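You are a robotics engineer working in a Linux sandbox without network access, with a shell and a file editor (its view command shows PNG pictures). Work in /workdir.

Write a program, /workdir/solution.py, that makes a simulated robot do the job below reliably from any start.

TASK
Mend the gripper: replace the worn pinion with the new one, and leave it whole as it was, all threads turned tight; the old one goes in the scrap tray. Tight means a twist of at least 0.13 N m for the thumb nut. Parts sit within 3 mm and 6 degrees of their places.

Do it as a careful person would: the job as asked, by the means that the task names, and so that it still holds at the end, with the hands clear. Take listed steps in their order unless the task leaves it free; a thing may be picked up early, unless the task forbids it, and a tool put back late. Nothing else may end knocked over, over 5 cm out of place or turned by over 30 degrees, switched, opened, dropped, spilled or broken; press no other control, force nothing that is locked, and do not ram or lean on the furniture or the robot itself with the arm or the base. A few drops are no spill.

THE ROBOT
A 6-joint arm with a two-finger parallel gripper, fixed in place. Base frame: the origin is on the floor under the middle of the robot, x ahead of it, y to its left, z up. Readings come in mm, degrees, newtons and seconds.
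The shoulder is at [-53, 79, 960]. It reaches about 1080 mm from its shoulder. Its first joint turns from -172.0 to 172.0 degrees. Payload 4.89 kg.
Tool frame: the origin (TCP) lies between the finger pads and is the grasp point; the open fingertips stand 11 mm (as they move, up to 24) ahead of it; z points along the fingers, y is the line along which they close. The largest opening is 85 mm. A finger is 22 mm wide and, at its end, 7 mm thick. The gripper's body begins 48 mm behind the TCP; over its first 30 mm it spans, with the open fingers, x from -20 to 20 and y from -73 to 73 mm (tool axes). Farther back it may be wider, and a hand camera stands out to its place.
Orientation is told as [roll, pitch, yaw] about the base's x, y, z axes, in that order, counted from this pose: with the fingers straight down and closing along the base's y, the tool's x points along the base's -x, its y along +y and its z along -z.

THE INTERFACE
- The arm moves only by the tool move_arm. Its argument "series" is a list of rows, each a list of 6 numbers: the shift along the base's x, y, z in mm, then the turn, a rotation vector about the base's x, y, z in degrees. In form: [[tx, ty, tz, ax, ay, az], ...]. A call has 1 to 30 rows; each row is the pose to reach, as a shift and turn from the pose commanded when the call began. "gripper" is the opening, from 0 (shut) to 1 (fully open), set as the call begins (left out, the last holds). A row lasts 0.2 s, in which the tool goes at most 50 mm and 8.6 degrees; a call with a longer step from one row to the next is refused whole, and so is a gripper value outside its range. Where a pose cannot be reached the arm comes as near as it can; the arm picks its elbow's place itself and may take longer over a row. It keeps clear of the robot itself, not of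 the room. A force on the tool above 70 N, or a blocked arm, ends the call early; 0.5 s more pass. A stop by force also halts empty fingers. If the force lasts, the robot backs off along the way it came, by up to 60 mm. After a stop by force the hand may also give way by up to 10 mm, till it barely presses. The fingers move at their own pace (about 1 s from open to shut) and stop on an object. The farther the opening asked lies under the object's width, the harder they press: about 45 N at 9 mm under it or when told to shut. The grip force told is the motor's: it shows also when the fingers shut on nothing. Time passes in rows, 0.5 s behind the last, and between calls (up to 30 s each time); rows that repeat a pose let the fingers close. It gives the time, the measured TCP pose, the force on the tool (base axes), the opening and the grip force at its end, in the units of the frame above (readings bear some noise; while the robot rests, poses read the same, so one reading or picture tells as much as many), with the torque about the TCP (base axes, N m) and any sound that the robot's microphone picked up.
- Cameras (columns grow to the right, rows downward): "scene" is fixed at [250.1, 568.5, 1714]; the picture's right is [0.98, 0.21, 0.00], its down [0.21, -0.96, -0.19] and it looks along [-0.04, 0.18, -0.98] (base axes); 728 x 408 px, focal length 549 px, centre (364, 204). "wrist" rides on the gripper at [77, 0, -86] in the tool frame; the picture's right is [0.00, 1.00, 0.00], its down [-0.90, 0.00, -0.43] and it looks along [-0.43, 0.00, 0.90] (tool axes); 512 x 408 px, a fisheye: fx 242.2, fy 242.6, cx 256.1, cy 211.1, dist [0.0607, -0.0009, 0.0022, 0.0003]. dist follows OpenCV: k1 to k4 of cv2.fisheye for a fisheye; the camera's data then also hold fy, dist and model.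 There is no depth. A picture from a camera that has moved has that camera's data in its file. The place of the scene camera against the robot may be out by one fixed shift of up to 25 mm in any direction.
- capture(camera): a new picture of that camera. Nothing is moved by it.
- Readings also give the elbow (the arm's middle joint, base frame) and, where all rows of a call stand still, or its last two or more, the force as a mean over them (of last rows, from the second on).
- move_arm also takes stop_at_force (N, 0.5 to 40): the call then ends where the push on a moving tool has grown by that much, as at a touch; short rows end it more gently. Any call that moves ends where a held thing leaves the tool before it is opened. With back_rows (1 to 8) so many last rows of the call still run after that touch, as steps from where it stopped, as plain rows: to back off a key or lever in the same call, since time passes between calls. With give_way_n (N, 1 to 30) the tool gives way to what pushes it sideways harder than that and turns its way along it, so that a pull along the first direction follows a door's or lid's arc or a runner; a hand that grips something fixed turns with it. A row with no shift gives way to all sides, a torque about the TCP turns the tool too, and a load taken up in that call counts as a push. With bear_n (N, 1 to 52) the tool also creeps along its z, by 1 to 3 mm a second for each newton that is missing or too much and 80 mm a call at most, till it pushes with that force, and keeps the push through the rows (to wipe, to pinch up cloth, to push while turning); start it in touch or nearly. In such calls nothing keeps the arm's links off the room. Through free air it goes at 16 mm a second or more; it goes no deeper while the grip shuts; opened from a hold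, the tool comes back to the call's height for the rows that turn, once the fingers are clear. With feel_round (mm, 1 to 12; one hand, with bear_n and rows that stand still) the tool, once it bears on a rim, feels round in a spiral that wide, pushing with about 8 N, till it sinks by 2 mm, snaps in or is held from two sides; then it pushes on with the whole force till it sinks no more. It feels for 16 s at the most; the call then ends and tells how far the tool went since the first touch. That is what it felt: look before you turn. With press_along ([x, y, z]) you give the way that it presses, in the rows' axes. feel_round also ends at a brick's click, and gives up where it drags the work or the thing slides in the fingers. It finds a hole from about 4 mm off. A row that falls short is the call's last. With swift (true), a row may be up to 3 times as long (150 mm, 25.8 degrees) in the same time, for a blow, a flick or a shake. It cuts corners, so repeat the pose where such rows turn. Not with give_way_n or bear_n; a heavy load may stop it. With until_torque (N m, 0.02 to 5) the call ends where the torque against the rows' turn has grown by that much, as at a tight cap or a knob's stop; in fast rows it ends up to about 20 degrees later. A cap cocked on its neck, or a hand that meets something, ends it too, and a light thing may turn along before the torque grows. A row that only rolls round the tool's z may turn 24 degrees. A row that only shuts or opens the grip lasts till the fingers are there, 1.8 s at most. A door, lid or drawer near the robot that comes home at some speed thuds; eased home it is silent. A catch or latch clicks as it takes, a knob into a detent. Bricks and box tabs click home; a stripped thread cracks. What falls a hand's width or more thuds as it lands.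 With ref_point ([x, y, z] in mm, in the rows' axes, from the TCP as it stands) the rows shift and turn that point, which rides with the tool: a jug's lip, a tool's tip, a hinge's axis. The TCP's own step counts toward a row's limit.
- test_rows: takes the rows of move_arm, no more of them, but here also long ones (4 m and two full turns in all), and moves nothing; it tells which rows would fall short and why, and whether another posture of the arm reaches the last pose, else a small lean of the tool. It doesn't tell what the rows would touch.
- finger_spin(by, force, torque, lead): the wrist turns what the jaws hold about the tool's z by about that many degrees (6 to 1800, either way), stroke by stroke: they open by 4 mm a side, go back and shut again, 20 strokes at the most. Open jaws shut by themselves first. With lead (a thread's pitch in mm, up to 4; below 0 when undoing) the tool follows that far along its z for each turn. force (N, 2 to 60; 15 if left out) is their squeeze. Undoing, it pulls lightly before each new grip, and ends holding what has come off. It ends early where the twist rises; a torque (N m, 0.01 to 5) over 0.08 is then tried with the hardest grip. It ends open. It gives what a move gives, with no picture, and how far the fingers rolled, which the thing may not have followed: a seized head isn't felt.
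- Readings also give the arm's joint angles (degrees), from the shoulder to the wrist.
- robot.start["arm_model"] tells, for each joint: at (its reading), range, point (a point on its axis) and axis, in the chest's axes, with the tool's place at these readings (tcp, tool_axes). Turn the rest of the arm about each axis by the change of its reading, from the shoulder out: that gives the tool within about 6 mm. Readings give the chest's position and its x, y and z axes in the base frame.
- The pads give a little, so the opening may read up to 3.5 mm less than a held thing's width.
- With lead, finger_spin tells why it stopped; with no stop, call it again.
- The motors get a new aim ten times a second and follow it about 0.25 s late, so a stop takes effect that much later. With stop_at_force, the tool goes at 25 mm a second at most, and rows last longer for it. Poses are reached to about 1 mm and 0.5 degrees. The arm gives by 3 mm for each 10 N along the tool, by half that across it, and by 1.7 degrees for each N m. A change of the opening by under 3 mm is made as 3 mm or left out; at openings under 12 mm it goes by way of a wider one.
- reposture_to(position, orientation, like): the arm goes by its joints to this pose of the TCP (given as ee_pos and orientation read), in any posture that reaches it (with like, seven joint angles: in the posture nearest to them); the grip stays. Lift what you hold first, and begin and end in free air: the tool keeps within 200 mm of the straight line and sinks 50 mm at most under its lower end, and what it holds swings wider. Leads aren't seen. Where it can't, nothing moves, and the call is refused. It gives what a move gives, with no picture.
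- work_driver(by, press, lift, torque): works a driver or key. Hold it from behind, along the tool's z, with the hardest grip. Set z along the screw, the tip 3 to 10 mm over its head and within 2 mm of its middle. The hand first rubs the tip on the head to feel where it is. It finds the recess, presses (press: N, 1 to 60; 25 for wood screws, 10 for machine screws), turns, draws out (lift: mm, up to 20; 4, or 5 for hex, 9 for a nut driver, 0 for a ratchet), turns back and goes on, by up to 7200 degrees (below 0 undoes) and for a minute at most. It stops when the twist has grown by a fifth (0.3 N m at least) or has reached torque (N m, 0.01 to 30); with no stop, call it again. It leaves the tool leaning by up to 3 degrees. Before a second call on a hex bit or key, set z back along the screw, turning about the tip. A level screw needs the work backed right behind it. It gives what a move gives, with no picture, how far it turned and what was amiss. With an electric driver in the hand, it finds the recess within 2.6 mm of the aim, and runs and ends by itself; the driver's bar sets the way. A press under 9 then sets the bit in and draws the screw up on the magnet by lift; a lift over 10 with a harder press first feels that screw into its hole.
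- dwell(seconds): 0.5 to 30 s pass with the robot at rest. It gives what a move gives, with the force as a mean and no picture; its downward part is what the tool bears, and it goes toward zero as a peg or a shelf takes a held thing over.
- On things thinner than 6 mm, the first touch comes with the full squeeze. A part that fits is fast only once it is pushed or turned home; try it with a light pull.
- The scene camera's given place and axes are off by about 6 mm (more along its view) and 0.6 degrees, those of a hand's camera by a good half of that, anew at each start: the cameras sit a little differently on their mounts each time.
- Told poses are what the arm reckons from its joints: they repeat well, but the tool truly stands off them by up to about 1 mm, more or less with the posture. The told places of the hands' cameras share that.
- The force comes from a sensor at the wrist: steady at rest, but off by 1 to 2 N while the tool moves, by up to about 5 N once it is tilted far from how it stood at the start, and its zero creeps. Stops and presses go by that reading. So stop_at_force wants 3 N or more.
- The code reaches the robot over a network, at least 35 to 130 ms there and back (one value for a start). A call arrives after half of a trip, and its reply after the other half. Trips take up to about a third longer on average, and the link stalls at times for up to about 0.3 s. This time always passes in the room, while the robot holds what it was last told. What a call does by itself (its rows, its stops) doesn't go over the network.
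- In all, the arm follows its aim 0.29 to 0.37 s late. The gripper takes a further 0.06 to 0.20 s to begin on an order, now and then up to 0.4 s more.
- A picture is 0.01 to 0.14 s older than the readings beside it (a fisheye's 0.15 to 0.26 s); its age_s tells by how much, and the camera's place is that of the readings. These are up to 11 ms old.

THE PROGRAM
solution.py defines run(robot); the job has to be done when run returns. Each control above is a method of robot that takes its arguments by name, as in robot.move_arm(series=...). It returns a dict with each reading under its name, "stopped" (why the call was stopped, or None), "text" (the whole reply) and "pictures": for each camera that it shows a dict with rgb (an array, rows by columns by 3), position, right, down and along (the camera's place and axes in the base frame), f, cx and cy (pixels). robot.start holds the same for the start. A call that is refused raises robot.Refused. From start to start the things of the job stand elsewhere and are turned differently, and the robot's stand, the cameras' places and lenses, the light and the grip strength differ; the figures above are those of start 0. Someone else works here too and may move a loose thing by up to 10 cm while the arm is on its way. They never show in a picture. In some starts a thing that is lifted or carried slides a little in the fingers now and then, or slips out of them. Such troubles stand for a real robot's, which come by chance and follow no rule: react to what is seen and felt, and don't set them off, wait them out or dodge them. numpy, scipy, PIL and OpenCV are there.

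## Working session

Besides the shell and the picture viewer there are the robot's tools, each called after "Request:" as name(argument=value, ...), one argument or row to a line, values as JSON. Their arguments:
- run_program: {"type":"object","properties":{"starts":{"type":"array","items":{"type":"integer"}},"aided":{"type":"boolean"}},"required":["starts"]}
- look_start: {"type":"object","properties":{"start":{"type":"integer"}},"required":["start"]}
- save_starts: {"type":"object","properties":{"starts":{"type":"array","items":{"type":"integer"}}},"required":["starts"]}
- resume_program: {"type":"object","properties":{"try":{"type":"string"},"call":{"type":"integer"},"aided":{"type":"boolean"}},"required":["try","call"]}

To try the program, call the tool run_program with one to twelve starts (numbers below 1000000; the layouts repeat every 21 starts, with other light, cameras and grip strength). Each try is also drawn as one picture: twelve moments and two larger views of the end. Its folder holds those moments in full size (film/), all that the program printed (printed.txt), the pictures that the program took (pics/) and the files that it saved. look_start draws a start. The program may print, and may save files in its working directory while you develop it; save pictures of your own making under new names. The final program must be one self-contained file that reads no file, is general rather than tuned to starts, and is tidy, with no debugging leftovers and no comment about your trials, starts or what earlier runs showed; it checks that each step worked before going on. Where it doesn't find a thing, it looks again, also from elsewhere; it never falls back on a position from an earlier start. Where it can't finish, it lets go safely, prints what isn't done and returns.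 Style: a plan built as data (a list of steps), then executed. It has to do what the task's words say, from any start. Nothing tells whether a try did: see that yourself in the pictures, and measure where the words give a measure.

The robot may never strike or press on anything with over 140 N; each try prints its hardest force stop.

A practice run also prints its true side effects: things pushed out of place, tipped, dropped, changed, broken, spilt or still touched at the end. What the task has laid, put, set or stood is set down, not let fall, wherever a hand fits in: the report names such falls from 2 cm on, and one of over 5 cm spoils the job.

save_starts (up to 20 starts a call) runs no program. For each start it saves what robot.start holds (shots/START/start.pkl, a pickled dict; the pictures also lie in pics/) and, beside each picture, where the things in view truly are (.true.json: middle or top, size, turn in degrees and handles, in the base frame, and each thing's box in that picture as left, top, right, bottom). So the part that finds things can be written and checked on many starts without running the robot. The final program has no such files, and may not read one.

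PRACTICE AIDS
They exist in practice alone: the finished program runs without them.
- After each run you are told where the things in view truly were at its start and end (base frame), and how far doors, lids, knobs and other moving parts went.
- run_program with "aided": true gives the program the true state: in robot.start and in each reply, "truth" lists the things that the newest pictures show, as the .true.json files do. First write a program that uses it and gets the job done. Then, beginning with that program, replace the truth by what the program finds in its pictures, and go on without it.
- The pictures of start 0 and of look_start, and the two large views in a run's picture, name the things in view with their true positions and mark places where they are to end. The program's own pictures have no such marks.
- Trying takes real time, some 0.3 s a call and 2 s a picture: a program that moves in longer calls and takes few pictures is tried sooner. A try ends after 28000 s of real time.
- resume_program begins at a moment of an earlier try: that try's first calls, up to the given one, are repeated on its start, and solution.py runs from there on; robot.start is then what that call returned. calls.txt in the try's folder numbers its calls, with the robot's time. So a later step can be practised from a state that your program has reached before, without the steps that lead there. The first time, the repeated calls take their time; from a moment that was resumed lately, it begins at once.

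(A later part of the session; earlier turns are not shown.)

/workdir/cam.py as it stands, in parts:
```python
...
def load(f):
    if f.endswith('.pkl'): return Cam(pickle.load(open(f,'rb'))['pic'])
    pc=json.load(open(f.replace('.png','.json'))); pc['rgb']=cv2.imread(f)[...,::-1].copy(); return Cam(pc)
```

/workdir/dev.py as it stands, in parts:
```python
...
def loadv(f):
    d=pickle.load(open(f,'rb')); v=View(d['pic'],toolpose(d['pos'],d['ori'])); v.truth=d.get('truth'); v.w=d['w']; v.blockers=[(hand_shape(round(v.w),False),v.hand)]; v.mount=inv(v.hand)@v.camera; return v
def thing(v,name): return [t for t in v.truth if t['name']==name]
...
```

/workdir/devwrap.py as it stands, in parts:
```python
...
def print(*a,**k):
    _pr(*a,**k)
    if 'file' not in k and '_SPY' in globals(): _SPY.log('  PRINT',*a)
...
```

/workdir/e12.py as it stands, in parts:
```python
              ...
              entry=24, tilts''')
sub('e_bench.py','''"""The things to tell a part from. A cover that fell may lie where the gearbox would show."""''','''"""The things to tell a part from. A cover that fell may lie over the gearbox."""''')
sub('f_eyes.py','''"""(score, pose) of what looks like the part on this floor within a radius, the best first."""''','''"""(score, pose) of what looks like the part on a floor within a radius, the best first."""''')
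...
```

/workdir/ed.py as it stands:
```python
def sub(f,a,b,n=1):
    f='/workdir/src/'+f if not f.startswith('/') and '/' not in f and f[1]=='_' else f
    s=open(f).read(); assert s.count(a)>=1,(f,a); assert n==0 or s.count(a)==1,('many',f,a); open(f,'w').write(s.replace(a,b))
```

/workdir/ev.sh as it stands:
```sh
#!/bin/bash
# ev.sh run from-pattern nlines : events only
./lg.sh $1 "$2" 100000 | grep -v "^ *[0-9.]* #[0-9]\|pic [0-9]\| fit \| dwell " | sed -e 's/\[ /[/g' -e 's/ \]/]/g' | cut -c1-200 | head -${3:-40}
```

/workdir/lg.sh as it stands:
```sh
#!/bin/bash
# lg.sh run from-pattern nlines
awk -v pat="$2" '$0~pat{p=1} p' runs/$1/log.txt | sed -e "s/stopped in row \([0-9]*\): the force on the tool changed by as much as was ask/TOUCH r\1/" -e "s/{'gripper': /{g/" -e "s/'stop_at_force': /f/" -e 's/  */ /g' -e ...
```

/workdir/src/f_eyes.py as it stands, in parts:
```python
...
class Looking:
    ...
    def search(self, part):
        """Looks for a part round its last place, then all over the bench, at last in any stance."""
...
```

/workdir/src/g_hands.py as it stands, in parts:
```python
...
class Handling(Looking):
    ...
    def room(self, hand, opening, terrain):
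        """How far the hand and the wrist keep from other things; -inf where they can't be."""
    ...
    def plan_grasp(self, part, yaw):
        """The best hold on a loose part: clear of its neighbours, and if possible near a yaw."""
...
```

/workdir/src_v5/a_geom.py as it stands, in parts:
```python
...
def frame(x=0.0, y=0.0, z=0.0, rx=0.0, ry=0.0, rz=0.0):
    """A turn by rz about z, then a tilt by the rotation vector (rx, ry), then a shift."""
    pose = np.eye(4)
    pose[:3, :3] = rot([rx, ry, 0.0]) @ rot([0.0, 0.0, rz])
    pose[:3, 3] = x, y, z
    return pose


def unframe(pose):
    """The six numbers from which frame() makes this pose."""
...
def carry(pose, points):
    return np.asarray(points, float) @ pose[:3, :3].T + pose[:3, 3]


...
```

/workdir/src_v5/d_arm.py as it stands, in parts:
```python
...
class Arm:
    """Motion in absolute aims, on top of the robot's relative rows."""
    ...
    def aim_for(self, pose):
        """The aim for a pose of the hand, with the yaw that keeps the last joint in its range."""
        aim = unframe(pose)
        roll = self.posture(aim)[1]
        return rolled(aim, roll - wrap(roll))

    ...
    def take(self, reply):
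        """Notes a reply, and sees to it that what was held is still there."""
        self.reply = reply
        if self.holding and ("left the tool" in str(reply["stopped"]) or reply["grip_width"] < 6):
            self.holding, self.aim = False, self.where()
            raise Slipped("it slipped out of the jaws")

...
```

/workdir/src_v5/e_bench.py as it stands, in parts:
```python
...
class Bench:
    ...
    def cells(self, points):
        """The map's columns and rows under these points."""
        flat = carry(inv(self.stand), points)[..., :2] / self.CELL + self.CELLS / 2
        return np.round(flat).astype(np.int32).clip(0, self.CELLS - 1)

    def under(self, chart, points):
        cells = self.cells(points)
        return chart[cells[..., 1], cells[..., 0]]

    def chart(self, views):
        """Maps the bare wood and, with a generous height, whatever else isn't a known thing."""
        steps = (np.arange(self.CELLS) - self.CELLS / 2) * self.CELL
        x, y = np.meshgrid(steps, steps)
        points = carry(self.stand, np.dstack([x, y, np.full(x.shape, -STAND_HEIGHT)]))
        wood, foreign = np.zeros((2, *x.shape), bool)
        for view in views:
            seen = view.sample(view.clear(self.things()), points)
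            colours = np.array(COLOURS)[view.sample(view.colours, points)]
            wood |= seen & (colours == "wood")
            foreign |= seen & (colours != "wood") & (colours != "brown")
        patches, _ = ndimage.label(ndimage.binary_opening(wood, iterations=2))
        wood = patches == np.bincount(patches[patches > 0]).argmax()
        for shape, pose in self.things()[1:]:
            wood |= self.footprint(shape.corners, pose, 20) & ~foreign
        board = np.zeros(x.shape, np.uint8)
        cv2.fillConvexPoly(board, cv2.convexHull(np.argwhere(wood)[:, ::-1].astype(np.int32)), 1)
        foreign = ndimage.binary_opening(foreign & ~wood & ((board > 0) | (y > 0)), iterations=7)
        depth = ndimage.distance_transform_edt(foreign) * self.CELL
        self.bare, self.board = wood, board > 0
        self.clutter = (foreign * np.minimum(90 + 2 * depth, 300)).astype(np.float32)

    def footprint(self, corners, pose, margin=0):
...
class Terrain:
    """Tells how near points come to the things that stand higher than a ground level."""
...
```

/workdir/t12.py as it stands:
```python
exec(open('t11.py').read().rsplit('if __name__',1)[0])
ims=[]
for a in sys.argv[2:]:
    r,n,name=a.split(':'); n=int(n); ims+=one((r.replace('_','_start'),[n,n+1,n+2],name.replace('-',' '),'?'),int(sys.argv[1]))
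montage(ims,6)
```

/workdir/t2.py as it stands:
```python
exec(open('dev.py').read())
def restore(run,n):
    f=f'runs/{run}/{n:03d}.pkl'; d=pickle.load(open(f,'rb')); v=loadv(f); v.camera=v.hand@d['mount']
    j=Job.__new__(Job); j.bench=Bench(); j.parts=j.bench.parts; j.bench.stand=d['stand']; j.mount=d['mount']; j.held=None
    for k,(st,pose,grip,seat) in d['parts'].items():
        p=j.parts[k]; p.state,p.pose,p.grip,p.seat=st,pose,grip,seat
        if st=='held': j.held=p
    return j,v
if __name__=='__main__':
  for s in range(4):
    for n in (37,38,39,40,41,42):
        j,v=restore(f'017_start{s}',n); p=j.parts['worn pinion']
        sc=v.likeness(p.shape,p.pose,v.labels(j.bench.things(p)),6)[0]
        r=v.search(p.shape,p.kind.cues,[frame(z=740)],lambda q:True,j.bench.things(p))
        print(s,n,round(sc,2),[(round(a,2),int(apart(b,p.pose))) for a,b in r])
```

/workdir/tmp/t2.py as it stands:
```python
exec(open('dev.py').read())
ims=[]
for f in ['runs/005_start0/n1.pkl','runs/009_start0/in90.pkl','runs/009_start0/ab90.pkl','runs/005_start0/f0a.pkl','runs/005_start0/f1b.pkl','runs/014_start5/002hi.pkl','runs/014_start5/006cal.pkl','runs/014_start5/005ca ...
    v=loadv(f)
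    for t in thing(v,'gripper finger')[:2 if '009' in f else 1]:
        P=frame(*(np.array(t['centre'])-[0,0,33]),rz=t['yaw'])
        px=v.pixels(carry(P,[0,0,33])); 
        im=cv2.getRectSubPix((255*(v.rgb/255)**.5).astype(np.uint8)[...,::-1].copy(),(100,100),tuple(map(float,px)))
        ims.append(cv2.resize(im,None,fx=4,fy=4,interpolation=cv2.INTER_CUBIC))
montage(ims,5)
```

```bash
cd /workdir && cat devwrap.py; cat t11.py; cat dev.py; ls runs/034_start135 | head -30; ls shots
```

```text
# ======== development wrapper (not part of the final program)
import pickle as _pk, traceback as _tb, time as _tm
np.set_printoptions(precision=2,suppress=True,linewidth=220)
_STD=('clock','ee_pos','orientation','force:','moment','grip_width','gripper_force','joint','elbow','chest','pictures','mean force','truth')
class _Spy:
    def __init__(s,r): s.r=r; s.start=r.start; s.Refused=r.Refused; s.f=open('log.txt','w'); s.n=0; s.clock=0; s.truth=r.start.get('truth'); s.job=None; s.last=r.start; s.k=0
    def log(s,*a): _pr(f'{s.clock:6.1f}',*a,file=s.f,flush=True)
    def __getattr__(s,name):
        def call(**kw):
            r=getattr(s.r,name)(**kw); s.k+=1; s.clock=r.get('clock',s.clock)
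            if r.get('truth'): s.truth=r['truth']
            if name=='capture':
                s.n+=1; j=s.job
                _pk.dump(dict(pic=r['pictures'][kw['camera']],truth=r.get('truth'),pos=s.last['ee_pos'],ori=s.last['orientation'],w=s.last['grip_width'],mount=j.mount,stand=j.bench.stand,
                  parts={n:(p.state,p.pose,p.grip,p.seat) for n,p in j.parts.items()}),open(f'{s.n:03d}.pkl','wb')); s.log(f'    pic {s.n:03d}')
            elif 'ee_pos' in r:
                s.last=r
                if name=='dwell' and abs(r['moment'][2])>.05 or name=='dwell' and abs(r['force'][2])>1.5: s.log('       dwell',r['ee_pos'],r['orientation'],r['force'],r['moment'])
                if name!='dwell':
                    ex=' | '.join(x[:70] for x in r['text'].split('\n') if not x.startswith(_STD))
                    o={k:(round(v*85) if k=='gripper' else v) for k,v in kw.items() if k!='series'}
                    s.log(f'      #{s.k} n{len(kw.get("series",[]))}',o,r['ee_pos'],r['orientation'],'F',r.get('mean force',r['force']),'Mz',r['moment'][2],'w',r['grip_width'],ex)
            return r
        return call
def _true(spy,part,pose):
    nm={'cover':'gear cover','tray':'scrap tray'}.get(part.name,'gripper finger' if 'finger' in part.name else 'thumb nut' if 'nut' in part.name else part.name)
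    c=carry(pose,part.shape.middle); ts=[t for t in spy.truth or [] if t['name']==nm]
    if not ts: return ''
    P=lambda t:np.array(t.get('centre',t.get('top')))
    t=min(ts,key=lambda t:np.linalg.norm(P(t)-c))
    return f"err {c-P(t)} dyaw {wrap(unframe(pose)[5]-t['yaw'],part.kind.period):.1f} true {P(t)} y{t['yaw']} t{t.get('tilt')} est t{tilt_of(pose):.0f}"
def _trace(cls,name):
    f=getattr(cls,name)
    def g(self,*a,**k):
        spy=self.robot; part=a[0] if a and isinstance(a[0],Part) else None
        if name=='perform': spy.log('== STEP',a); spy.step=a
        if name=='seize': h=a[1]; spy.log('    hold lean',h.lean,'cost %.0f'%h.cost,'w %.0f'%h.width,'rough'*h.rough,'under'*bool(self.bench.sheltered(part)),'at',carry(inv(self.bench.stand)@part.pose,part.shape.middle).round())
        try: r=f(self,*a,**k)
        except Exception as e:
            spy.log('  !!',name,part and part.name,repr(e))
            if name=='perform' and not isinstance(e,(Setback,GiveUp)): print(_tb.format_exc()[-900:])
            raise
        ex=''
        if part is not None and part.pose is not None:
            pose=self.arm.pose()@part.grip if part.state=='held' else part.pose
            ex=f'{part.name} {part.state} {unframe(part.grip if part.state=="held" else pose)} '+_true(spy,part,pose)
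        if name in('calibrate','touch_knob'): ex=f'stand {unframe(self.bench.stand)} mount {self.mount[:3,3]}'
        if name!='perform': spy.log('  >',name,r if isinstance(r,(bool,float,np.floating,np.bool_)) else '',ex)
        return r
    setattr(cls,name,g)
for _n in 'perform calibrate touch_top spot examine still_there find seize inspect let_go insert in_seat tighten start_thread'.split():
    if hasattr(Job,_n): _trace(Job,_n)
_fit=fit_pose
def fit_pose(views,shape,pose,spreads,*a,**k):
    r=_fit(views,shape,pose,spreads,*a,**k)
    if spreads[3]==0 and spreads[0]!=4 and spreads[5]!=5: _SPY.log('    fit',unframe(r[0])-unframe(pose),'agree %.2f'%r[1])
    return r
_judge=Job.judge
def _j(self,*a):
    r=_judge(self,*a); _SPY.log('    merit %.2f tilt %.0f'%(r[0],tilt_of(r[1]))); return r
Job.judge=_j
_pr=print
def print(*a,**k):
    _pr(*a,**k)
    if 'file' not in k and '_SPY' in globals(): _SPY.log('  PRINT',*a)
_init=Job.__init__
def _newinit(self,robot): _init(self,robot); robot.job=self
Job.__init__=_newinit
_run=run
def run(robot):
    global _SPY
    _SPY=_Spy(robot)
    try: _run(_SPY)
    except Exception: print(_tb.format_exc()[-900:]); _SPY.log(_tb.format_exc())
    print('clock',_SPY.clock)
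# offline test of judge on all logged examine triples
exec(open('t2.py').read().split("if __name__")[0])
import re,sys
from multiprocessing import Pool
cv2.setNumThreads(1)
TN=lambda name:{'cover':'gear cover'}.get(name,'gripper finger' if 'finger' in name else 'thumb nut' if 'nut' in name else name)
def cases(pat,most=3):
    out=[]
    for f in sorted(glob.glob(f'runs/{pat}/log.txt')):
        run=f.split('/')[1]; pics=[]; cnt={}
        for l in open(f):
            m=re.search(r' pic (\d+)',l)
            if m: pics.append(int(m[1]))
            m=re.search(r'> examine (True|False) (.*?) (loose|lost).*true (\[.*?\])',l)
            if m:
                k=(m[2],m[4]); cnt[k]=cnt.get(k,0)+1
                if cnt[k]<=(most if m[1]=='False' else 1): out.append((run,pics[-3:],m[2],m[1]))
    return out
def one(c,show=False):
    run,ns,name,old=c
    j,_=restore(run,ns[0]); vs=[restore(run,n)[1] for n in ns]; p=j.parts[name]; p.fell=True
    near=np.mean([v.hand[:3,3] for v in vs],0); near[2]=j.bench.top+10
    t0=time.time(); merit,pose=j.judge(p,vs,near); c0=carry(pose,p.shape.middle)
    ts=[t for v in vs for t in v.truth if t['name']==TN(name) and not any(o is not p and o.kind is p.kind and o.state in('loose','mounted') and np.linalg.norm(carry(o.pose,o.shape.middle)-t['centre'])<8 for o in j.parts.values())]
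    t=min(ts,key=lambda t:np.linalg.norm(c0-t['centre'])) if ts else None
    e=np.linalg.norm(c0-t['centre']) if t else -1
    s=f"{run[:3]}_{run[9:]} {ns[0]} {name} old {old[0]} merit {merit:.2f} err {e:.0f} tilt {tilt_of(pose):.0f}/{t and t['tilt']} off {t and np.linalg.norm((near-t['centre'])[:2]):.0f} st {t and carry(inv(j.bench.stand),t['centre']).round().astype(int)} {time.time()-t0:.0f}s" if t else f'{run} {ns} {name} merit {merit:.2f} no truth'
    if show:
        a=[overlay(v,[(p.shape,pose)],2,(show,show)) for v in vs]
        for v in vs:
            w=copy(v); w.rgb=PAL[v.labels(j.bench.others(p))][...,::-1].astype(np.float32); a.append(overlay(w,[(p.shape,pose)],2,(show,show),g=1))
        print(s); return a
    return s
if __name__=='__main__':
    cs=cases(sys.argv[1]); print(len(cs))
    with Pool(2) as P:
        for s in P.imap(one,cs): print(s,flush=True)
import sys,os,pickle,json,glob,time
for _f in sorted(glob.glob('/workdir/src/*.py')):
    if os.path.basename(_f)[0] in os.environ.get('PARTS','abcdefghijk'): exec(compile(open(_f).read(),_f,'exec'))
np.set_printoptions(precision=2,suppress=True,linewidth=200)
DOWN=np.diag([-1.,1.,-1.,1.])
def toolpose(pos,ori):
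    T=frame(*pos); T[:3,:3]=Rotation.from_euler('xyz',ori,degrees=True).as_matrix(); return T
def loadv(f):
    d=pickle.load(open(f,'rb')); v=View(d['pic'],toolpose(d['pos'],d['ori'])); v.truth=d.get('truth'); v.w=d['w']; v.blockers=[(hand_shape(round(v.w),False),v.hand)]; v.mount=inv(v.hand)@v.camera; return v
def thing(v,name): return [t for t in v.truth if t['name']==name]
def overlay(v,items,scale=4,box=None,g=.7,pad=25):
    im=(255*(v.rgb/255)**g).astype(np.uint8)[...,::-1]; im=cv2.resize(im,None,fx=scale,fy=scale,interpolation=cv2.INTER_CUBIC); al=[]
    for shape,pose in items:
        s=shape.outline(carry(inv(pose),v.camera[:3,3])); px=v.pixels(carry(pose,shape.edges[s,0])); al.append(px)
        for p in px: cv2.circle(im,tuple(np.round((p+.5)*scale-.5).astype(int)),1,(0,255,0),-1)
    if box is not None:
        c=np.vstack(al); c=(c.min(0)+c.max(0))/2
        im=cv2.getRectSubPix(im,(box[0]*scale,box[1]*scale),tuple(float(x) for x in np.round(c*scale)))
    return im
def montage(ims,cols,f='tmp/v.png'):
    ims=list(ims)
    while len(ims)%cols: ims.append(ims[0]*0)
    cv2.imwrite(f,np.vstack([np.hstack(ims[j:j+cols]) for j in range(0,len(ims),cols)]))
def calib(d,pat='/00[1-7]*.pkl'):
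    vs=[loadv(f) for f in sorted(glob.glob(d+pat))]
    c=thing(vs[3],'gear cover')[0]; S=frame(*c['centre'][:2],815,rz=c['yaw']); M=vs[0].mount
    def arr(x): return [(v,v.hand@frame(*x[:3])@M@frame(0,0,0,*x[3:6]),WHOLE,S@frame(*x[6:]),[]) for v in vs]
    x,q=fit_edges(arr,[3,3,5,.5,.5,.5,5,5,0,0,0,2],(8,6,4,3,2,2))
    return frame(*x[:3])@M@frame(0,0,0,*x[3:6]),S@frame(*x[6:])
def tpose(t,h=None):
    c=np.array(t['centre'],float); return frame(c[0],c[1],t['foot_top_z'][0],rz=t['yaw'])

PAL=np.array([(255,0,255),(120,180,220),(30,30,30),(100,100,100),(190,190,190),(0,220,255),(0,140,0),(0,110,255),(0,0,180),(220,60,0)],np.uint8); PAL=np.vstack([PAL,PAL//3+150,[(255,255,0)]]).astype(np.uint8)
def scene(i):
    pc=pickle.load(open(f'shots/{i}/start.pkl','rb'))['pictures']['scene']; v=View(pc); v.truth=json.load(open(f'shots/{i}/pics/000_scene.true.json'))['things']; return v
001.pkl
002.pkl
003.pkl
004.pkl
005.pkl
006.pkl
007.pkl
008.pkl
009.pkl
010.pkl
011.pkl
012.pkl
013.pkl
014.pkl
015.pkl
016.pkl
017.pkl
018.pkl
019.pkl
020.pkl
021.pkl
022.pkl
023.pkl
024.pkl
025.pkl
026.pkl
027.pkl
028.pkl
029.pkl
030.pkl
0
1
10
11
12
13
14
15
16
17
18
19
2
3
4
5
6
7
8
9
```

```bash
cd /workdir && cat > t21.py <<'EOF'
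exec(open('t2.py').read().split("if __name__")[0])
run=sys.argv[1]
log=open(f'runs/{run}/log.txt').read()
import re
# survey pictures: the last seven before calibrate
ns=[int(x) for x in re.findall(r' pic (\d+)',log.split('> calibrate')[0])][-7:]
j,_=restore(run,ns[-1]+1)
vs=[]
for n in ns:
    v=loadv(f'runs/{run}/{n:03d}.pkl'); v.camera=v.hand@j.mount; vs.append(v)
j.bench.chart(vs); b=j.bench
im=np.zeros((600,600,3),np.uint8); im[b.board]=(60,60,60); im[b.bare]=(90,150,200); c=b.clutter>0; im[c]=np.c_[b.clutter[c]*0.8,b.clutter[c]*0,b.clutter[c]*0.8].astype(np.uint8)
for v in vs:
  for t in v.truth or []:
    if t['name']=='leaflet': L=t
print(L)
P=frame(*L['centre'],rz=L['yaw']); sx,sy,sz=L['size']
cv2.polylines(im,[b.cells(carry(P,[(a*sx/2,c*sy/2,0) for a,c in((-1,-1),(1,-1),(1,1),(-1,1))]))],True,(0,255,0))
for a in sys.argv[2:]:
    cv2.circle(im,tuple(int(x) for x in b.cells(np.array([*map(float,a.split(',')),0]))),4,(0,0,255),-1)
cv2.circle(im,(300,300),4,(255,255,255),-1)
ims=[cv2.resize(im[::-1],(816,816))[:,:816]]
g=np.vstack([np.hstack([cv2.resize(v.rgb.astype(np.uint8)[...,::-1],(256,204)) for v in (vs+vs[:1])[k:k+2]]) for k in (0,2,4,6)])
cv2.imwrite('tmp/v.png',np.hstack([ims[0],g]))
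print(unframe(b.stand))
EOF
python3 t21.py 034_start135 460,930
```

```text
{'name': 'leaflet', 'centre': [212.0, 936.0, 873.0], 'size': [420.0, 193.0, 265.0], 'yaw': -19.0, 'tilt': 0, 'foot_top_z': [740.0, 1005.0]}
[259.95 719.82 814.87   0.     0.     0.04]
```

View /workdir/tmp/v.png

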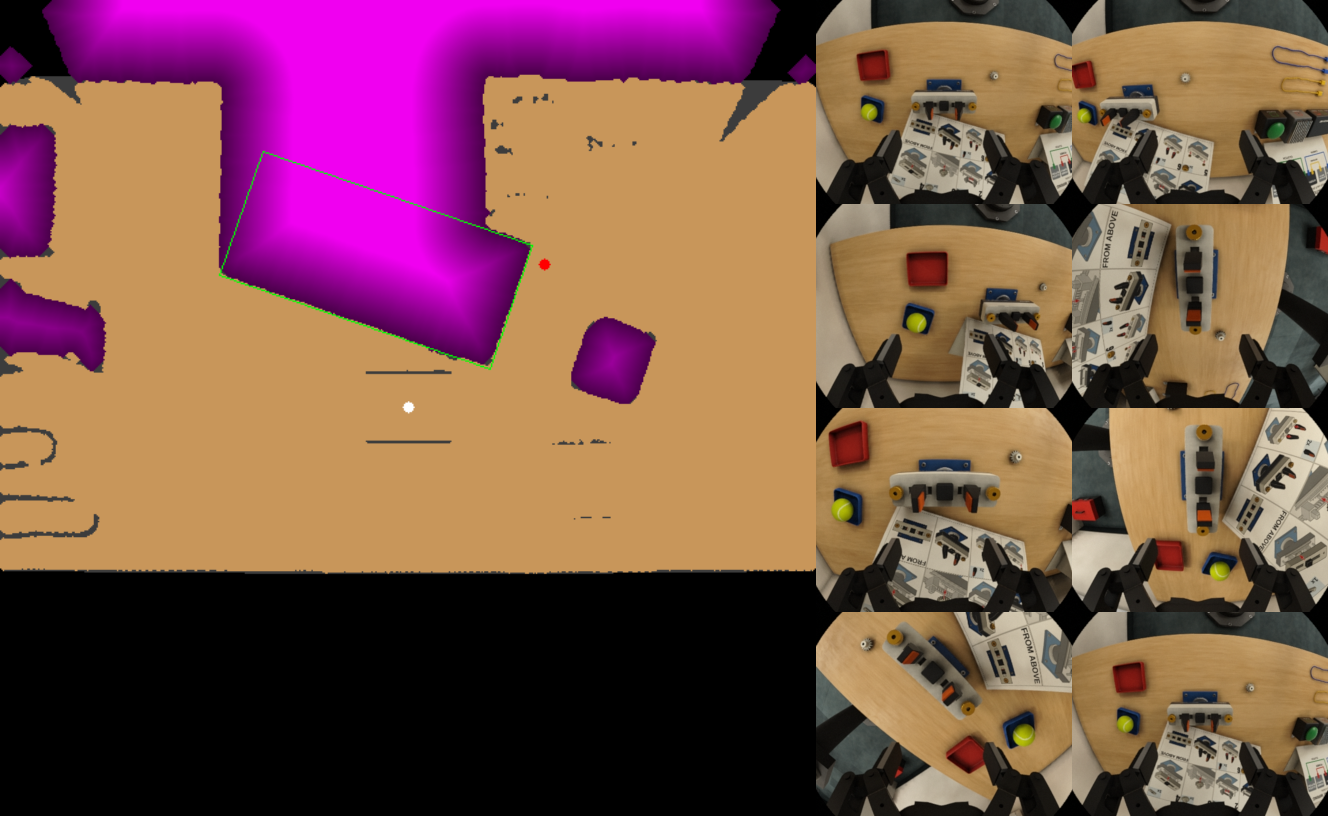

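```bash
cd /workdir && for s in 149 153 147 152 128; do echo "--- $s"; ./ev.sh 034_start$s "INJECTED DROP cover" 9; done; grep -h "INJECTED DROP cover" -A12 runs/0[23]*/log.txt | grep -m200 "INJECTED\|examine" | cut -c1-60,100-220 | head -0; for f in runs/0[23]*/log.txt; do if grep -q "cover: it slipped" $f; then echo $f $(grep "INJECTED DROP cover" $f | cut -c1-100 | tr -d '\n') $(grep -c "is mended" $f); fi; done
```

```text
--- 149
 447.3 ## INJECTED DROP cover [310.7 733.5 935.5] [1. -37. 120.]
 450.0 PRINT remove cover: it slipped out of the jaws; trying again
 477.3 merit 0.77 tilt 90
 477.3 > examine False cover lost [309.97 733.67 942.92 -0.1 -0.13 0.3] err [268.93 199.7 935.27] dyaw 77.3 true [41. 534. 28.] y103.0 t90 est t0
 505.1 merit 0.97 tilt 0
 505.1 > examine False cover lost [309.97 733.67 942.92 -0.1 -0.13 0.3] err [268.93 199.7 935.27] dyaw 77.3 true [41. 534. 28.] y103.0 t90 est t0
 544.5 merit 0.92 tilt 163
 544.5 > examine False cover lost [309.97 733.67 942.92 -0.1 -0.13 0.3] err [268.93 199.7 935.27] dyaw 77.3 true [41. 534. 28.] y103.0 t90 est t0
 597.5 merit 0.87 tilt 137
--- 153
 479.0 ## INJECTED DROP cover [249.8 684.3 936.7] [-10. -36. 121.]
 481.5 PRINT remove cover: it slipped out of the jaws; trying again
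 514.9 merit 1.02 tilt 142
 545.3 merit 1.02 tilt 0
 545.3 > examine False cover lost [249.76 684.21 942.7 0.2 -0.2 -0.2] err [-8.31 366.13 943.04] dyaw -9.2 true [258. 318. 20.] y-171.0 t0 est t0
 576.2 merit 0.82 tilt 69
 576.2 > examine False cover lost [249.76 684.21 942.7 0.2 -0.2 -0.2] err [-8.31 366.13 943.04] dyaw -9.2 true [258. 318. 20.] y-171.0 t0 est t0
 626.5 merit 0.93 tilt 164
 626.5 > examine False cover lost [249.76 684.21 942.7 0.2 -0.2 -0.2] err [-8.31 366.13 943.04] dyaw -9.2 true [258. 318. 20.] y-171.0 t0 est t0
--- 147
 603.8 ## INJECTED DROP cover [226.1 740.8 934.8] [16. -29. 120.]
 607.4 !! insert cover Slipped('it slipped out of the jaws')
 607.4 PRINT put_in cover: it slipped out of the jaws; trying again
 643.0 merit 1.51 tilt 180
 643.0 > examine True cover loose [211.21 592.45 781.22 -157.92 85.38 148.84] err [0.29 -0.4 0.87] dyaw -5.2 true [211. 593. 760.] y-26.0 t180 est t180
 643.0 > find cover loose [211.21 592.45 781.22 -157.92 85.38 148.84] err [0.29 -0.4 0.87] dyaw -5.2 true [211. 593. 760.] y-26.0 t180 est t180
 677.1 > still_there True cover loose [211.21 592.45 781.22 -157.92 85.38 148.84] err [0.29 -0.4 0.87] dyaw -5.2 true [211. 593. 760.] y-26.0 t180 est t180
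 678.4 hold lean -44 cost 0 w 26 at [1. -177. -54.]
 681.7 !! seize cover Setback('the hand met something on its way in')
--- 152
 463.8 ## INJECTED DROP cover [210.9 820.3 909.4] [-0. 1. 94.]
 466.6 !! seize cover Slipped('it slipped out of the jaws')
 466.6 PRINT remove cover: it slipped out of the jaws; trying again
 504.8 merit 1.21 tilt 0
 535.6 merit 1.50 tilt 0
 535.6 > examine True cover loose [211.39 819.53 815.01 -0.44 -0.09 -179.98] err [1.36 -0.31 0.36] dyaw 0.0 true [210. 820. 835.] y0.0 t0 est t0
 535.6 > find cover loose [211.39 819.53 815.01 -0.44 -0.09 -179.98] err [1.36 -0.31 0.36] dyaw 0.0 true [210. 820. 835.] y0.0 t0 est t0
 560.9 > still_there True cover loose [211.39 819.53 815.01 -0.44 -0.09 -179.98] err [1.36 -0.31 0.36] dyaw 0.0 true [210. 820. 835.] y0.0 t0 est t0
 562.5 hold lean 0 cost 0 w 26 at [0. -0. 20.]
--- 128
 571.5 ## INJECTED DROP cover [310.6 769.0 934.3] [0. -1. 120.]
 574.1 !! insert cover Slipped('it slipped out of the jaws')
 574.1 PRINT put_in cover: it slipped out of the jaws; trying again
 610.9 merit 1.79 tilt 0
 610.9 > examine True cover loose [304.07 613.32 739.77 0. 0. 165.62] err [0.07 -0.68 0.12] dyaw -0.4 true [304. 614. 760.] y-14.0 t0 est t0
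 610.9 > find cover loose [304.07 613.32 739.77 0. 0. 165.62] err [0.07 -0.68 0.12] dyaw -0.4 true [304. 614. 760.] y-14.0 t0 est t0
 647.2 > still_there True cover loose [304.15 613.36 739.77 0. 0. 165.58] err [0.15 -0.64 0.12] dyaw -0.4 true [304. 614. 760.] y-14.0 t0 est t0
 648.7 hold lean 0 cost 0 w 26 at [-6. -156. -55.]
 657.2 > seize cover held [-0.25 -0.14 -52.57 0. 0. -180.] err [-0.42 -0.6 -0.42] dyaw -0.5 true [304. 614. 807.] y-14.0 t0 est t0
runs/024_start25/log.txt 588.9 ## INJECTED DROP cover [640.3, 385.1, 936.7] [ 20. -144. 121.] 1
runs/024_start30/log.txt 683.4 ## INJECTED DROP cover [307.5, 535.9, 807.7] [ 48. -185. -8.] 1
runs/024_start36/log.txt 395.9 ## INJECTED DROP cover [-59.3, 604.5, 899.3] [-219. -115. 84.] 630.4 ## INJECTED DROP cover [-58.3, 606.3, 838.7] [-218. -113. 24.] 1
runs/024_start37/log.txt 705.2 ## INJECTED DROP cover [170.7, 575.6, 839.7] [ -39. -145. 24.] 1
runs/024_start39/log.txt 413.1 ## INJECTED DROP cover [112.0, 760.9, 934.5] [-48. -58. 120.] 1
runs/026_start56/log.txt 372.6 ## INJECTED DROP cover [520.1, 363.7, 935.1] [ 1. -145. 120.] 1
runs/026_start57/log.txt 478.4 ## INJECTED DROP cover [50.7, 674.1, 935.0] [-109. -46. 120.] 0
runs/026_start59/log.txt 414.9 ## INJECTED DROP cover [525.4, 498.7, 897.8] [-141. -145. 83.] 607.6 ## INJECTED DROP cover [660.7, 500.0, 934.0] [-46. -49. 120.] 1
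runs/026_start61/log.txt 575.7 ## INJECTED DROP cover [219.5, 710.4, 935.4] [ 59. -160. 120.] 786.5 ## INJECTED DROP cover [218.6, 697.0, 820.4] [ 58. -173. 5.] 1
runs/026_start63/log.txt 470.3 ## INJECTED DROP cover [209.8, 769.7, 908.6] [-0. -0. 94.] 1
runs/026_start66/log.txt 533.1 ## INJECTED DROP cover [217.4, 761.9, 935.6] [ 7. -58. 121.] 1
runs/032_start119/log.txt 1
runs/033_start127/log.txt 483.9 ## INJECTED DROP cover [234.3, 799.7, 918.2] [ 24. -70. 104.] 962.8 ## INJECTED DROP cover [254.9, 736.8, 934.4] [ 45. -133. 120.] 1
runs/033_start130/log.txt 494.7 ## INJECTED DROP cover [683.0, 443.7, 934.8] [ 9. -73. 120.] 0
runs/033_start131/log.txt 437.6 ## INJECTED DROP cover [249.3, 659.4, 897.7] [ 40. -161. 84.] 1
runs/033_start132/log.txt 416.3 ## INJECTED DROP cover [250.0, 646.5, 935.0] [-10. -73. 120.] 1
runs/033_start143/log.txt 591.9 ## INJECTED DROP cover [656.3, 506.3, 934.7] [-53. -48. 120.] 0
runs/034_start128/log.txt 571.5 ## INJECTED DROP cover [310.6, 769.0, 934.3] [ 0. -1. 120.] 1
runs/034_start147/log.txt 603.8 ## INJECTED DROP cover [226.1, 740.8, 934.8] [ 16. -29. 120.] 0
runs/034_start149/log.txt 447.3 ## INJECTED DROP cover [310.7, 733.5, 935.5] [ 1. -37. 120.] 0
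runs/034_start152/log.txt 463.8 ## INJECTED DROP cover [210.9, 820.3, 909.4] [-0. 1. 94.] 711.2 ## INJECTED DROP cover [108.7, 776.8, 935.3] [-102. -43. 120.] 0
runs/034_start153/log.txt 479.0 ## INJECTED DROP cover [249.8, 684.3, 936.7] [-10. -36. 121.] 0
```

```bash
cd /workdir && cat > t22.py <<'EOF'
import glob,re,numpy as np
tot=0
for f in sorted(glob.glob('runs/0[123]*/log.txt')):
    L=open(f).read().split('\n'); tot+=1
    for i,l in enumerate(L):
        if 'PRINT' in l and 'slipped out' in l and not any('INJECTED' in x for x in L[max(0,i-8):i]):
            mv=[k for k in range(i) if re.search(r'#\d+ n',L[k])]
            last=mv[-1]
            # grip moment
            g=[k for k in mv if "'gripper': 0}" in L[k]][-1]
            P=lambda k:np.array(eval(re.search(r'\} (\[.*?\])',L[k])[1]))
            t=lambda k:float(L[k].split()[0])
            n=len([k for k in mv if g<k<=last])
            res=[x for x in L[i:] if '> examine True' in x or '> in_seat True' in x or 'Stopped' in x][:1]
            r=re.search(r'true (\[.*?\]) y\S+ (t\d+)',res[0]) if res else None
            print(f[5:-8].ljust(13),l.split('PRINT')[1].split(':')[0].ljust(24),'dt %.1f'%(t(last)-t(g)),'calls',n,'from grip',(P(last)-P(g)).round(),'z',P(last)[2].round(), re.search(r'n\d+',L[last])[0], (re.search(r'row \d+',L[last]) or [''])[0],'->',r and (r[1],r[2]),'OK' if any('is mended' in x for x in L) else 'FAIL')
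print(tot)
EOF
python3 t22.py
```

```text
024_start25    screw_on left nut       dt 18.5 calls 7 from grip [ 157. -100.  163.] z 930.0 n5 row 4 -> ('[673. 557. 856.]', 't0') OK
024_start31    unscrew right nut       dt 1.1 calls 1 from grip [ 0.  1. 14.] z 885.0 n3 row 3 -> ('[183. 777. 853.]', 't90') OK
024_start31    unscrew right nut       dt 3.1 calls 1 from grip [ 1.  1. 18.] z 889.0 n3 row 3 -> ('[184. 778. 853.]', 't90') OK
024_start31    screw_on right nut      dt 3.9 calls 1 from grip [ 1. -1.  6.] z 885.0 n3 row 3 -> ('[238. 770. 856.]', 't0') OK
024_start31    screw_on right nut      dt 4.1 calls 1 from grip [ 2. -0.  6.] z 884.0 n3 row 3 -> ('[230. 782. 853.]', 't90') OK
024_start33    unscrew left nut        dt 12.1 calls 4 from grip [-134.  -82.   31.] z 906.0 n9 row 6 -> ('[ 15. 728. 747.]', 't0') OK
024_start39    screw_on left nut       dt 3.1 calls 2 from grip [ 0. -0. 23.] z 788.0 n10 row 1 -> ('[-118.  814.  747.]', 't0') OK
025_start51    click_on right finger   dt 4.2 calls 2 from grip [  0.  -0. 135.] z 903.0 n14 row 4 -> ('[122. 583. 751.]', 't86') OK
026_start66    screw_on left nut       dt 3.7 calls 2 from grip [ -0.   0. 119.] z 885.0 n8 row 4 -> ('[ 29. 871. 747.]', 't0') OK
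032_start119   remove cover            dt 3.6 calls 1 from grip [-0.  0. 39.] z 907.0 n10 row 9 -> None OK
032_start121   unscrew right nut       dt 12.1 calls 4 from grip [ 83.   5. -25.] z 848.0 n7 row 6 -> None OK
032_start121   put_in new pinion       dt 5.3 calls 2 from grip [-108.  118.  134.] z 909.0 n8 row 8 -> None OK
033_start127   remove cover            dt 3.1 calls 1 from grip [ 0.  0. 32.] z 899.0 n10 row 7 -> ('[210. 870. 835.]', 't0') OK
033_start129   unscrew left nut        dt 12.6 calls 4 from grip [-102.  -26.  -16.] z 858.0 n7 row 6 -> ('[ 63. 802. 747.]', 't0') OK
033_start129   screw_on left nut       dt 4.3 calls 2 from grip [  1.  -0. 138.] z 904.0 n30 row 5 -> ('[ 61. 796. 747.]', 't0') OK
033_start129   click_on left finger    dt 10.4 calls 4 from grip [-13.  -6.  24.] z 792.0 n30 row 1 -> ('[-41. 810. 751.]', 't93') OK
033_start130   unscrew left nut        dt 12.2 calls 4 from grip [-158.  100.   18.] z 892.0 n9 row 7 -> ('[503. 620. 747.]', 't0') FAIL
034_start127   click_on right finger   dt 4.5 calls 2 from grip [ 14.   5. 196.] z 965.0 n13 row 6 -> ('[ 35. 702. 748.]', 't107') OK
034_start127   click_on right finger   dt 8.4 calls 2 from grip [ 8. -3. 30.] z 797.0 n25 row 25 -> ('[ 86. 652. 748.]', 't107') OK
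034_start128   screw_on left nut       dt 4.5 calls 2 from grip [ 61.   9. 139.] z 906.0 n10 row 6 -> ('[170. 768. 750.]', 't90') OK
034_start128   click_on right finger   dt 4.5 calls 2 from grip [-57. -19. 128.] z 898.0 n11 row 5 -> ('[306. 934. 751.]', 't93') OK
034_start154   screw_on left nut       dt 4.6 calls 2 from grip [ 47.  25. 138.] z 905.0 n8 row 6 -> ('[-19. 714. 747.]', 't0') OK
124
```

```bash
cd /workdir && cp src/e_bench.py tmp/e_bench_old.py && cat > e16.py <<'EOF'
from ed import sub
sub('e_bench.py', '''        """Maps the bare wood and, with a generous height, whatever else isn't a known thing."""
''', '''        """Maps the bare wood and, with a generous height, whatever else isn't a known thing.

        Such a thing is reckoned to rise towards its middle and, as a leaflet does, to its back.
        """
''')
sub('e_bench.py', '''        depth = ndimage.distance_transform_edt(foreign) * self.CELL
        self.bare, self.board = wood, board > 0
        self.clutter = (foreign * np.minimum(90 + 2 * depth, 300)).astype(np.float32)
''', '''        depth, distance = ndimage.distance_transform_edt(foreign) * self.CELL, np.hypot(x, y)
        patches, count = ndimage.label(foreign)
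        behind = distance - np.take(ndimage.minimum(distance, patches, range(count + 1)), patches)
        heights = np.maximum(90 + 2 * depth, 1.6 * behind).clip(max=300)
        self.bare, self.board, self.clutter = wood, board > 0, np.float32(foreign * heights)
''')
EOF
python3 e16.py && cat > t23.py <<'EOF'
exec(open('t2.py').read().split("if __name__")[0])
import re
from multiprocessing import Pool
cv2.setNumThreads(1)
runs={}
for f in sorted(glob.glob('runs/0[23]*/log.txt')):
    run=f.split('/')[1]; log=open(f).read()
    if '> calibrate' in log and ' true [' in log and "STEP ('remove'" in log: runs[int(run[9:])%21]=run
def one(run):
    log=open(f'runs/{run}/log.txt').read()
    ns=[int(x) for x in re.findall(r' pic (\d+)',log.split('> calibrate')[0])][-7:]
    n1=int(re.search(r' pic (\d+)',log.split("STEP ('remove'")[1])[1])
    j,_=restore(run,n1)
    j.arm=Arm(type('R',(),dict(start=pickle.load(open(f'shots/{int(run[9:])%21%20}/start.pkl','rb'))))); 
    vs=[]
    for n in ns:
        v=loadv(f'runs/{run}/{n:03d}.pkl'); v.camera=v.hand@j.mount; vs.append(v)
    j.bench.chart(vs); b=j.bench
    L=[t for v in vs for t in v.truth or [] if t['name']=='leaflet']
    new=b.clutter.copy(); old=np.float32((new>0)*np.minimum(90+2*2*ndimage.distance_transform_edt(new>0),300))
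    out=f'{int(run[9:])%21:2d} {run} '
    for c in (old,new):
        b.clutter=c; g=cv2.dilate(c,cv2.getStructuringElement(cv2.MORPH_ELLIPSE,(15,15)))
        if L:
            l=L[0]; P=frame(*l['centre'][:2],0,rz=l['yaw']); sx,sy,sz=l['size']
            pts=np.array([(a*sx/2,(s-.5)*sy,s*sz) for a in np.linspace(-1,1,41) for s in np.linspace(0,1,21)])
            out+='under by %4.0f '%(pts[:,2]-b.under(g,carry(P,pts))).max()
        p=j.parts['new pinion']
        try: h=j.plan_grasp(p,j.heading); out+='hold %d/%d room %.0f yaw %.0f | '%(h.lean,h.cost,j.room(h.hand,h.opening,Terrain(b,p,p.bottom)),j.arm.aim_for(h.hand)[5])
        except GiveUp: out+='NO HOLD | '
    return out
with Pool(2) as P:
    for s in P.imap(one,[runs[k] for k in sorted(runs)]): print(s,flush=True)
EOF
python3 t23.py
```

```text
 0 034_start147 under by  145 hold 0/0 room 22 yaw 0 | under by  -35 hold 0/0 room 22 yaw 0 | 
 1 034_start148 under by  164 hold 0/0 room 22 yaw -11 | under by  -35 hold 0/0 room 22 yaw -11 | 
 2 034_start149 under by  152 hold 0/0 room 8 yaw -63 | under by  -35 hold 0/0 room 8 yaw -63 | 
 3 034_start150 under by  158 hold 0/0 room 22 yaw 3 | under by  -35 hold 0/0 room 22 yaw 3 | 
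 4 034_start151 under by  146 hold 0/0 room 22 yaw -49 | under by  -35 hold 0/0 room 22 yaw -49 | 
 5 034_start152 under by  164 hold 0/0 room 22 yaw -3 | under by  -35 hold 0/0 room 22 yaw -3 | 
 6 034_start153 under by  152 hold 0/0 room 22 yaw 80 | under by  -35 hold 0/0 room 22 yaw 80 | 
 7 034_start154 under by  158 hold 0/0 room 8 yaw 178 | under by  -35 hold 0/0 room 8 yaw 178 | 
 8 034_start155 under by  158 hold 11/36 room 14 yaw -60 | under by    0 hold 11/36 room 14 yaw -60 | 
 9 034_start135 under by  159 hold 0/0 room 22 yaw -10 | under by  -35 hold 0/0 room 22 yaw -10 | 
10 025_start52 under by  155 hold -16/41 room 22 yaw -2 | under by  -35 hold -16/41 room 22 yaw -2 | 
11 025_start53 under by  158 hold 0/0 room 22 yaw 2 | under by  -35 hold 0/0 room 22 yaw 2 | 
12 026_start54 under by  147 hold 0/0 room 22 yaw -12 | under by  -35 hold 0/0 room 22 yaw -12 | 
13 026_start55 under by  161 hold 0/0 room 22 yaw 3 | under by  -35 hold 0/0 room 22 yaw 3 | 
14 026_start56 under by  152 hold 0/0 room 22 yaw -56 | under by    0 hold 0/0 room 22 yaw -56 | 
15 026_start57 under by  161 hold 0/0 room 22 yaw -8 | under by  -35 hold 0/0 room 22 yaw -8 | 
16 026_start58 under by  155 hold 0/0 room 22 yaw -22 | under by  -35 hold 0/0 room 22 yaw -22 | 
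17 033_start143 under by  144 hold 0/0 room 22 yaw -41 | under by  -35 hold 0/0 room 22 yaw -41 | 
18 033_start60 under by  161 hold 0/0 room 22 yaw 2 | under by  -35 hold 0/0 room 22 yaw 2 | 
19 026_start61 under by  155 hold 0/0 room 22 yaw 52 | under by  -35 hold 0/0 room 22 yaw 52 | 
20 033_start146 under by  161 hold 0/0 room 14 yaw 8 | under by  -35 hold 0/0 room 14 yaw 8 | 
```

```bash
cd /workdir && ./lg.sh 034_start135 "INJECTED DROP new" 70 | grep "pic \|merit\|fit" | tr '\n' ';' | cut -c1-900; echo; sed -n 200,345p src/c_view.py
```

```text
 624.8 pic 058; 630.0 pic 059; 630.0 fit [ 0.08 -0.48 0. 0. 0. 0. ] agree 0.32; 630.0 fit [0.51 0.23 0. 0. 0. 0. ] agree 0.34; 630.0 fit [1.51 0.46 0. 0. 0. 0. ] agree 0.37; 630.0 fit [0.38 0.56 0. 0. 0. 0. ] agree 0.30; 630.0 fit [-0.6 0.42 0. 0. 0. 0. ] agree 0.33; 630.0 fit [-0.42 0.58 0. 0. 0. 0. ] agree 0.33; 630.0 fit [ 1.15 -0.15 0. 0. 0. 0. ] agree 0.35; 630.0 fit [ 0.38 -0.25 0. 0. 0. 0. ] agree 0.31; 634.8 pic 060; 642.1 pic 061; 646.0 pic 062; 651.0 pic 063; 651.0 merit 0.72 tilt 125; 661.0 pic 064; 666.3 pic 065; 676.8 pic 066; 676.8 merit 0.74 tilt 125; 685.6 pic 067; 689.4 pic 068; 694.5 pic 069; 694.5 merit 0.62 tilt 90; 703.6 pic 070; 709.4 pic 071; 717.1 pic 072; 723.7 pic 073; 729.5 pic 074; 732.2 pic 075; 732.2 merit 0.73 tilt 125;

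        pixels = self.pixels(points, camera)
        runs = self.pixels(points + 0.1 * shape.edges[shown, 1] @ pose[:3, :3].T, camera) - pixels
        scale = np.linalg.norm(runs, axis=1) + 1e-9
        keep = self.inside(pixels, reach + 2)
        for other, place in (*self.blockers, *blockers):
            keep &= ~other.hides(carry(inv(place), points), carry(inv(place), eye), 1.0)
        if not keep.any():
            return np.zeros((0, 3)), np.zeros((0, 2)), np.zeros((0, 2)), np.zeros(0)
        shown, pixels, scale = shown[keep], pixels[keep], scale[keep]
        runs = runs[keep] / scale[:, None]
        normals = runs[:, ::-1] * [1, -1]
        outward = pixels - self.pixels(carry(pose, shape.edges[shown, 4]), camera)
        normals[np.einsum("ij,ij->i", normals, outward) < 0] *= -1
        offsets = np.arange(-reach - 1, reach + 1.01, 0.5)
        line = pixels[:, None] + offsets[:, None] * normals[:, None]
        profile = sum(cv2.remap(self.rgb, (line + k * runs[:, None]).astype(np.float32), None,
                                cv2.INTER_CUBIC) for k in (-0.7, 0.0, 0.7)) / 3
        change = profile[:, 2:] - profile[:, :-2]
        slope = np.linalg.norm(change, axis=2) * ~(shape.dark[shown, None] & (change.sum(2) < 0))
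        left, mid, right = slope[:, :-2], slope[:, 1:-1], slope[:, 2:]
        offsets = offsets[2:-2]
        merit = np.sqrt(mid) * (mid >= left) * (mid > right) * np.exp(-(offsets / reach) ** 2)
        best = np.arange(len(merit)), merit.argmax(1)
        left, mid, right = left[best], mid[best], right[best]
        shift = offsets[best[1]] + 0.25 * (right - left) / np.maximum(2 * mid - left - right, 1e-3)
        weights = (shape.weights[shown] * (merit[best] > 0) * mid ** 2 / (mid ** 2 + 15 ** 2)
                   * np.minimum(scale * 10, 1.0))
        shift = np.where(weights > 0, shift, 0.0)
        return shape.edges[shown, 0], pixels + shift[:, None] * normals, normals, weights


def fit_edges(arrange, spreads, reaches=(5, 3, 2, 2)):
    """Finds the numbers for which the models' edges fall on the pictures' edges.

    arrange(numbers) lists (view, camera, shape, pose, blockers); spreads tells how far each number
    is expected from zero. Returns the numbers and the share of the edges that agree.
    """
    spreads = np.asarray(spreads, float)
    free = np.flatnonzero(spreads)
    numbers = np.zeros(len(spreads))

    def misses(values, pairs):
        return np.concatenate([
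            np.einsum("ij,ij->i", view.pixels(carry(pose, points), camera) - found, normals)
            for (view, camera, _, pose, _), (points, found, normals, _)
            in zip(arrange(values), pairs)])

    for reach in reaches:
        pairs = [view.find_edges(shape, pose, camera, blockers, reach)
                 for view, camera, shape, pose, blockers in arrange(numbers)]
        weights = np.concatenate([pair[3] for pair in pairs])
        miss = misses(numbers, pairs)
        slopes = np.array([(misses(numbers + 0.01 * np.eye(len(numbers))[k], pairs) - miss) / 0.01
                           for k in free]).T
        step = np.zeros(len(free))
        for _ in range(6):
            trust = weights / (1 + ((miss + slopes @ step) / (0.25 * reach)) ** 2)
            prior = spreads[free] ** -2.0
            step = -np.linalg.solve(slopes.T * trust @ slopes + np.diag(prior),
                                    slopes.T * trust @ miss + prior * numbers[free])
        numbers[free] += step
    agree = (np.abs(miss + slopes @ step) < 0.8) & (weights > 0.05)
    return numbers, agree.sum() / max(len(agree), 20 * len(pairs))


def fit_pose(views, shape, pose, spreads, others=(), reaches=(5, 3, 2, 2)):
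    """Refines a pose: shifts along the base's axes and turns about the shape's middle."""
    middle = frame(*carry(pose, shape.middle))

    def moved(numbers):
        return middle @ frame(*numbers) @ inv(middle) @ pose

    def arrange(numbers):
        return [(view, view.camera, shape, moved(numbers), others) for view in views]

    numbers, agreement = fit_edges(arrange, spreads, reaches)
    return moved(numbers), agreement


class Album:
    """Pictures of one part from several sides, for telling how it lies on or over a floor."""

    def __init__(self, views, shape, others, floor):
        self.views, self.shape, self.others, self.floor = views, shape, others, floor
        self.pages = [(view, view.labels(others)) for view in views]

    def centre(self, cues, near):
        """The point in space, near a guess, at which all the pictures show the cues' colours."""
        steps = np.arange(-66, 67, 4)
        points = lattice(near[0] + steps, near[1] + steps, self.floor + 76 + steps).reshape(-1, 3)
        total = sum(view.sample(blobs(colour, width * view.scale(near), labels), points)
                    for view, labels in self.pages for colour, width in cues)
        return points[total.argmax()]

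    def matcher(self, middle, across, up):
        """A function that shifts a pose near this point to its best score, and gives both."""
        steps = np.linspace(-across, across, min(2 * int(across), 36) + 1)
        shifts = lattice(steps, steps, np.arange(-up, up + 1, 2)).reshape(-1, 3)
        slides = [np.round(view.pixels(middle + shifts) - view.pixels(middle)).astype(int)
                  for view in self.views]
        slack = np.abs(slides).max()

        def match(pose):
            total = sum(view.scores(self.shape, pose, labels, slack)[tuple((slide + slack).T[::-1])]
                        for (view, labels), slide in zip(self.pages, slides))
            total[carry(pose, self.shape.corners)[:, 2].min() + shifts[:, 2] < self.floor - 3] = -9
            return total.max() / len(self.views), frame(*shifts[total.argmax()]) @ pose

        return match

    def polish(self, pose, axes):
        """Turns a pose about these axes, and shifts it, for as long as its score grows."""
        match = self.matcher(carry(pose, self.shape.middle), 4, 4)
        score, pose = match(pose)
        for angle in (14, 10, 7, 4):
            for axis in axes:
                middle = frame(*carry(pose, self.shape.middle))
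                turns = [frame(0, 0, 0, *np.multiply(axis, turn)) for turn in (angle, -angle)]
                tries = [match(middle @ turn @ inv(middle) @ pose) for turn in turns]
                score, pose = max((score, pose), *tries, key=first)
        return pose

    def merit(self, pose, spreads):
        """Fits a pose to the edges; gives their agreement plus its score, and the pose."""
        pose, agreement = fit_pose(self.views, self.shape, pose, spreads, self.others, (4, 3, 2, 2))
        scores = [view.scores(self.shape, pose, labels, 1).max() for view, labels in self.pages]
        return agreement + np.mean(scores), pose


def tooth_phase(view, pose):
    """The turn that brings a pinion model's teeth onto those in the picture."""
    angles = np.radians(np.arange(0, 360, 2.0))
    rings = np.array([level(radius * np.c_[np.cos(angles), np.sin(angles)], TOOTH_HEIGHT - 1)
                      for radius in (12.5, 13.5, 14.5)])
    points, eye = carry(pose, rings), view.camera[:3, 3]
    shown = ~NEW_PINION.solids[1].hides(rings, carry(inv(pose), eye), 0.5)
    for other, place in view.blockers:
        shown &= ~other.hides(carry(inv(place), points), carry(inv(place), eye), 1.0)
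    pixels = view.pixels(points).astype(np.float32)
    blue = cv2.remap(view.rgb[..., 2], pixels, None, cv2.INTER_CUBIC)
    smooth = ndimage.gaussian_filter1d(np.array([blue * shown, shown], float), 8, mode="wrap")
    ripple = (blue - smooth[0] / np.maximum(smooth[1], 1e-3)) * shown
    wave = (ripple * np.exp(1j * TEETH * (angles - np.pi / 2))).sum()
    return np.degrees(np.angle(wave)) / TEETH
```

```bash
cd /workdir && python3 t12.py 100 034_135:61:new-pinion 034_135:64:new-pinion
```

```text
034_135 61 new pinion old ? merit 0.73 err 153 tilt 125/129 off 69 st [15 -9 22] 2s
034_135 64 new pinion old ? merit 0.76 err 151 tilt 90/129 off 137 st [15 -9 22] 2s
```

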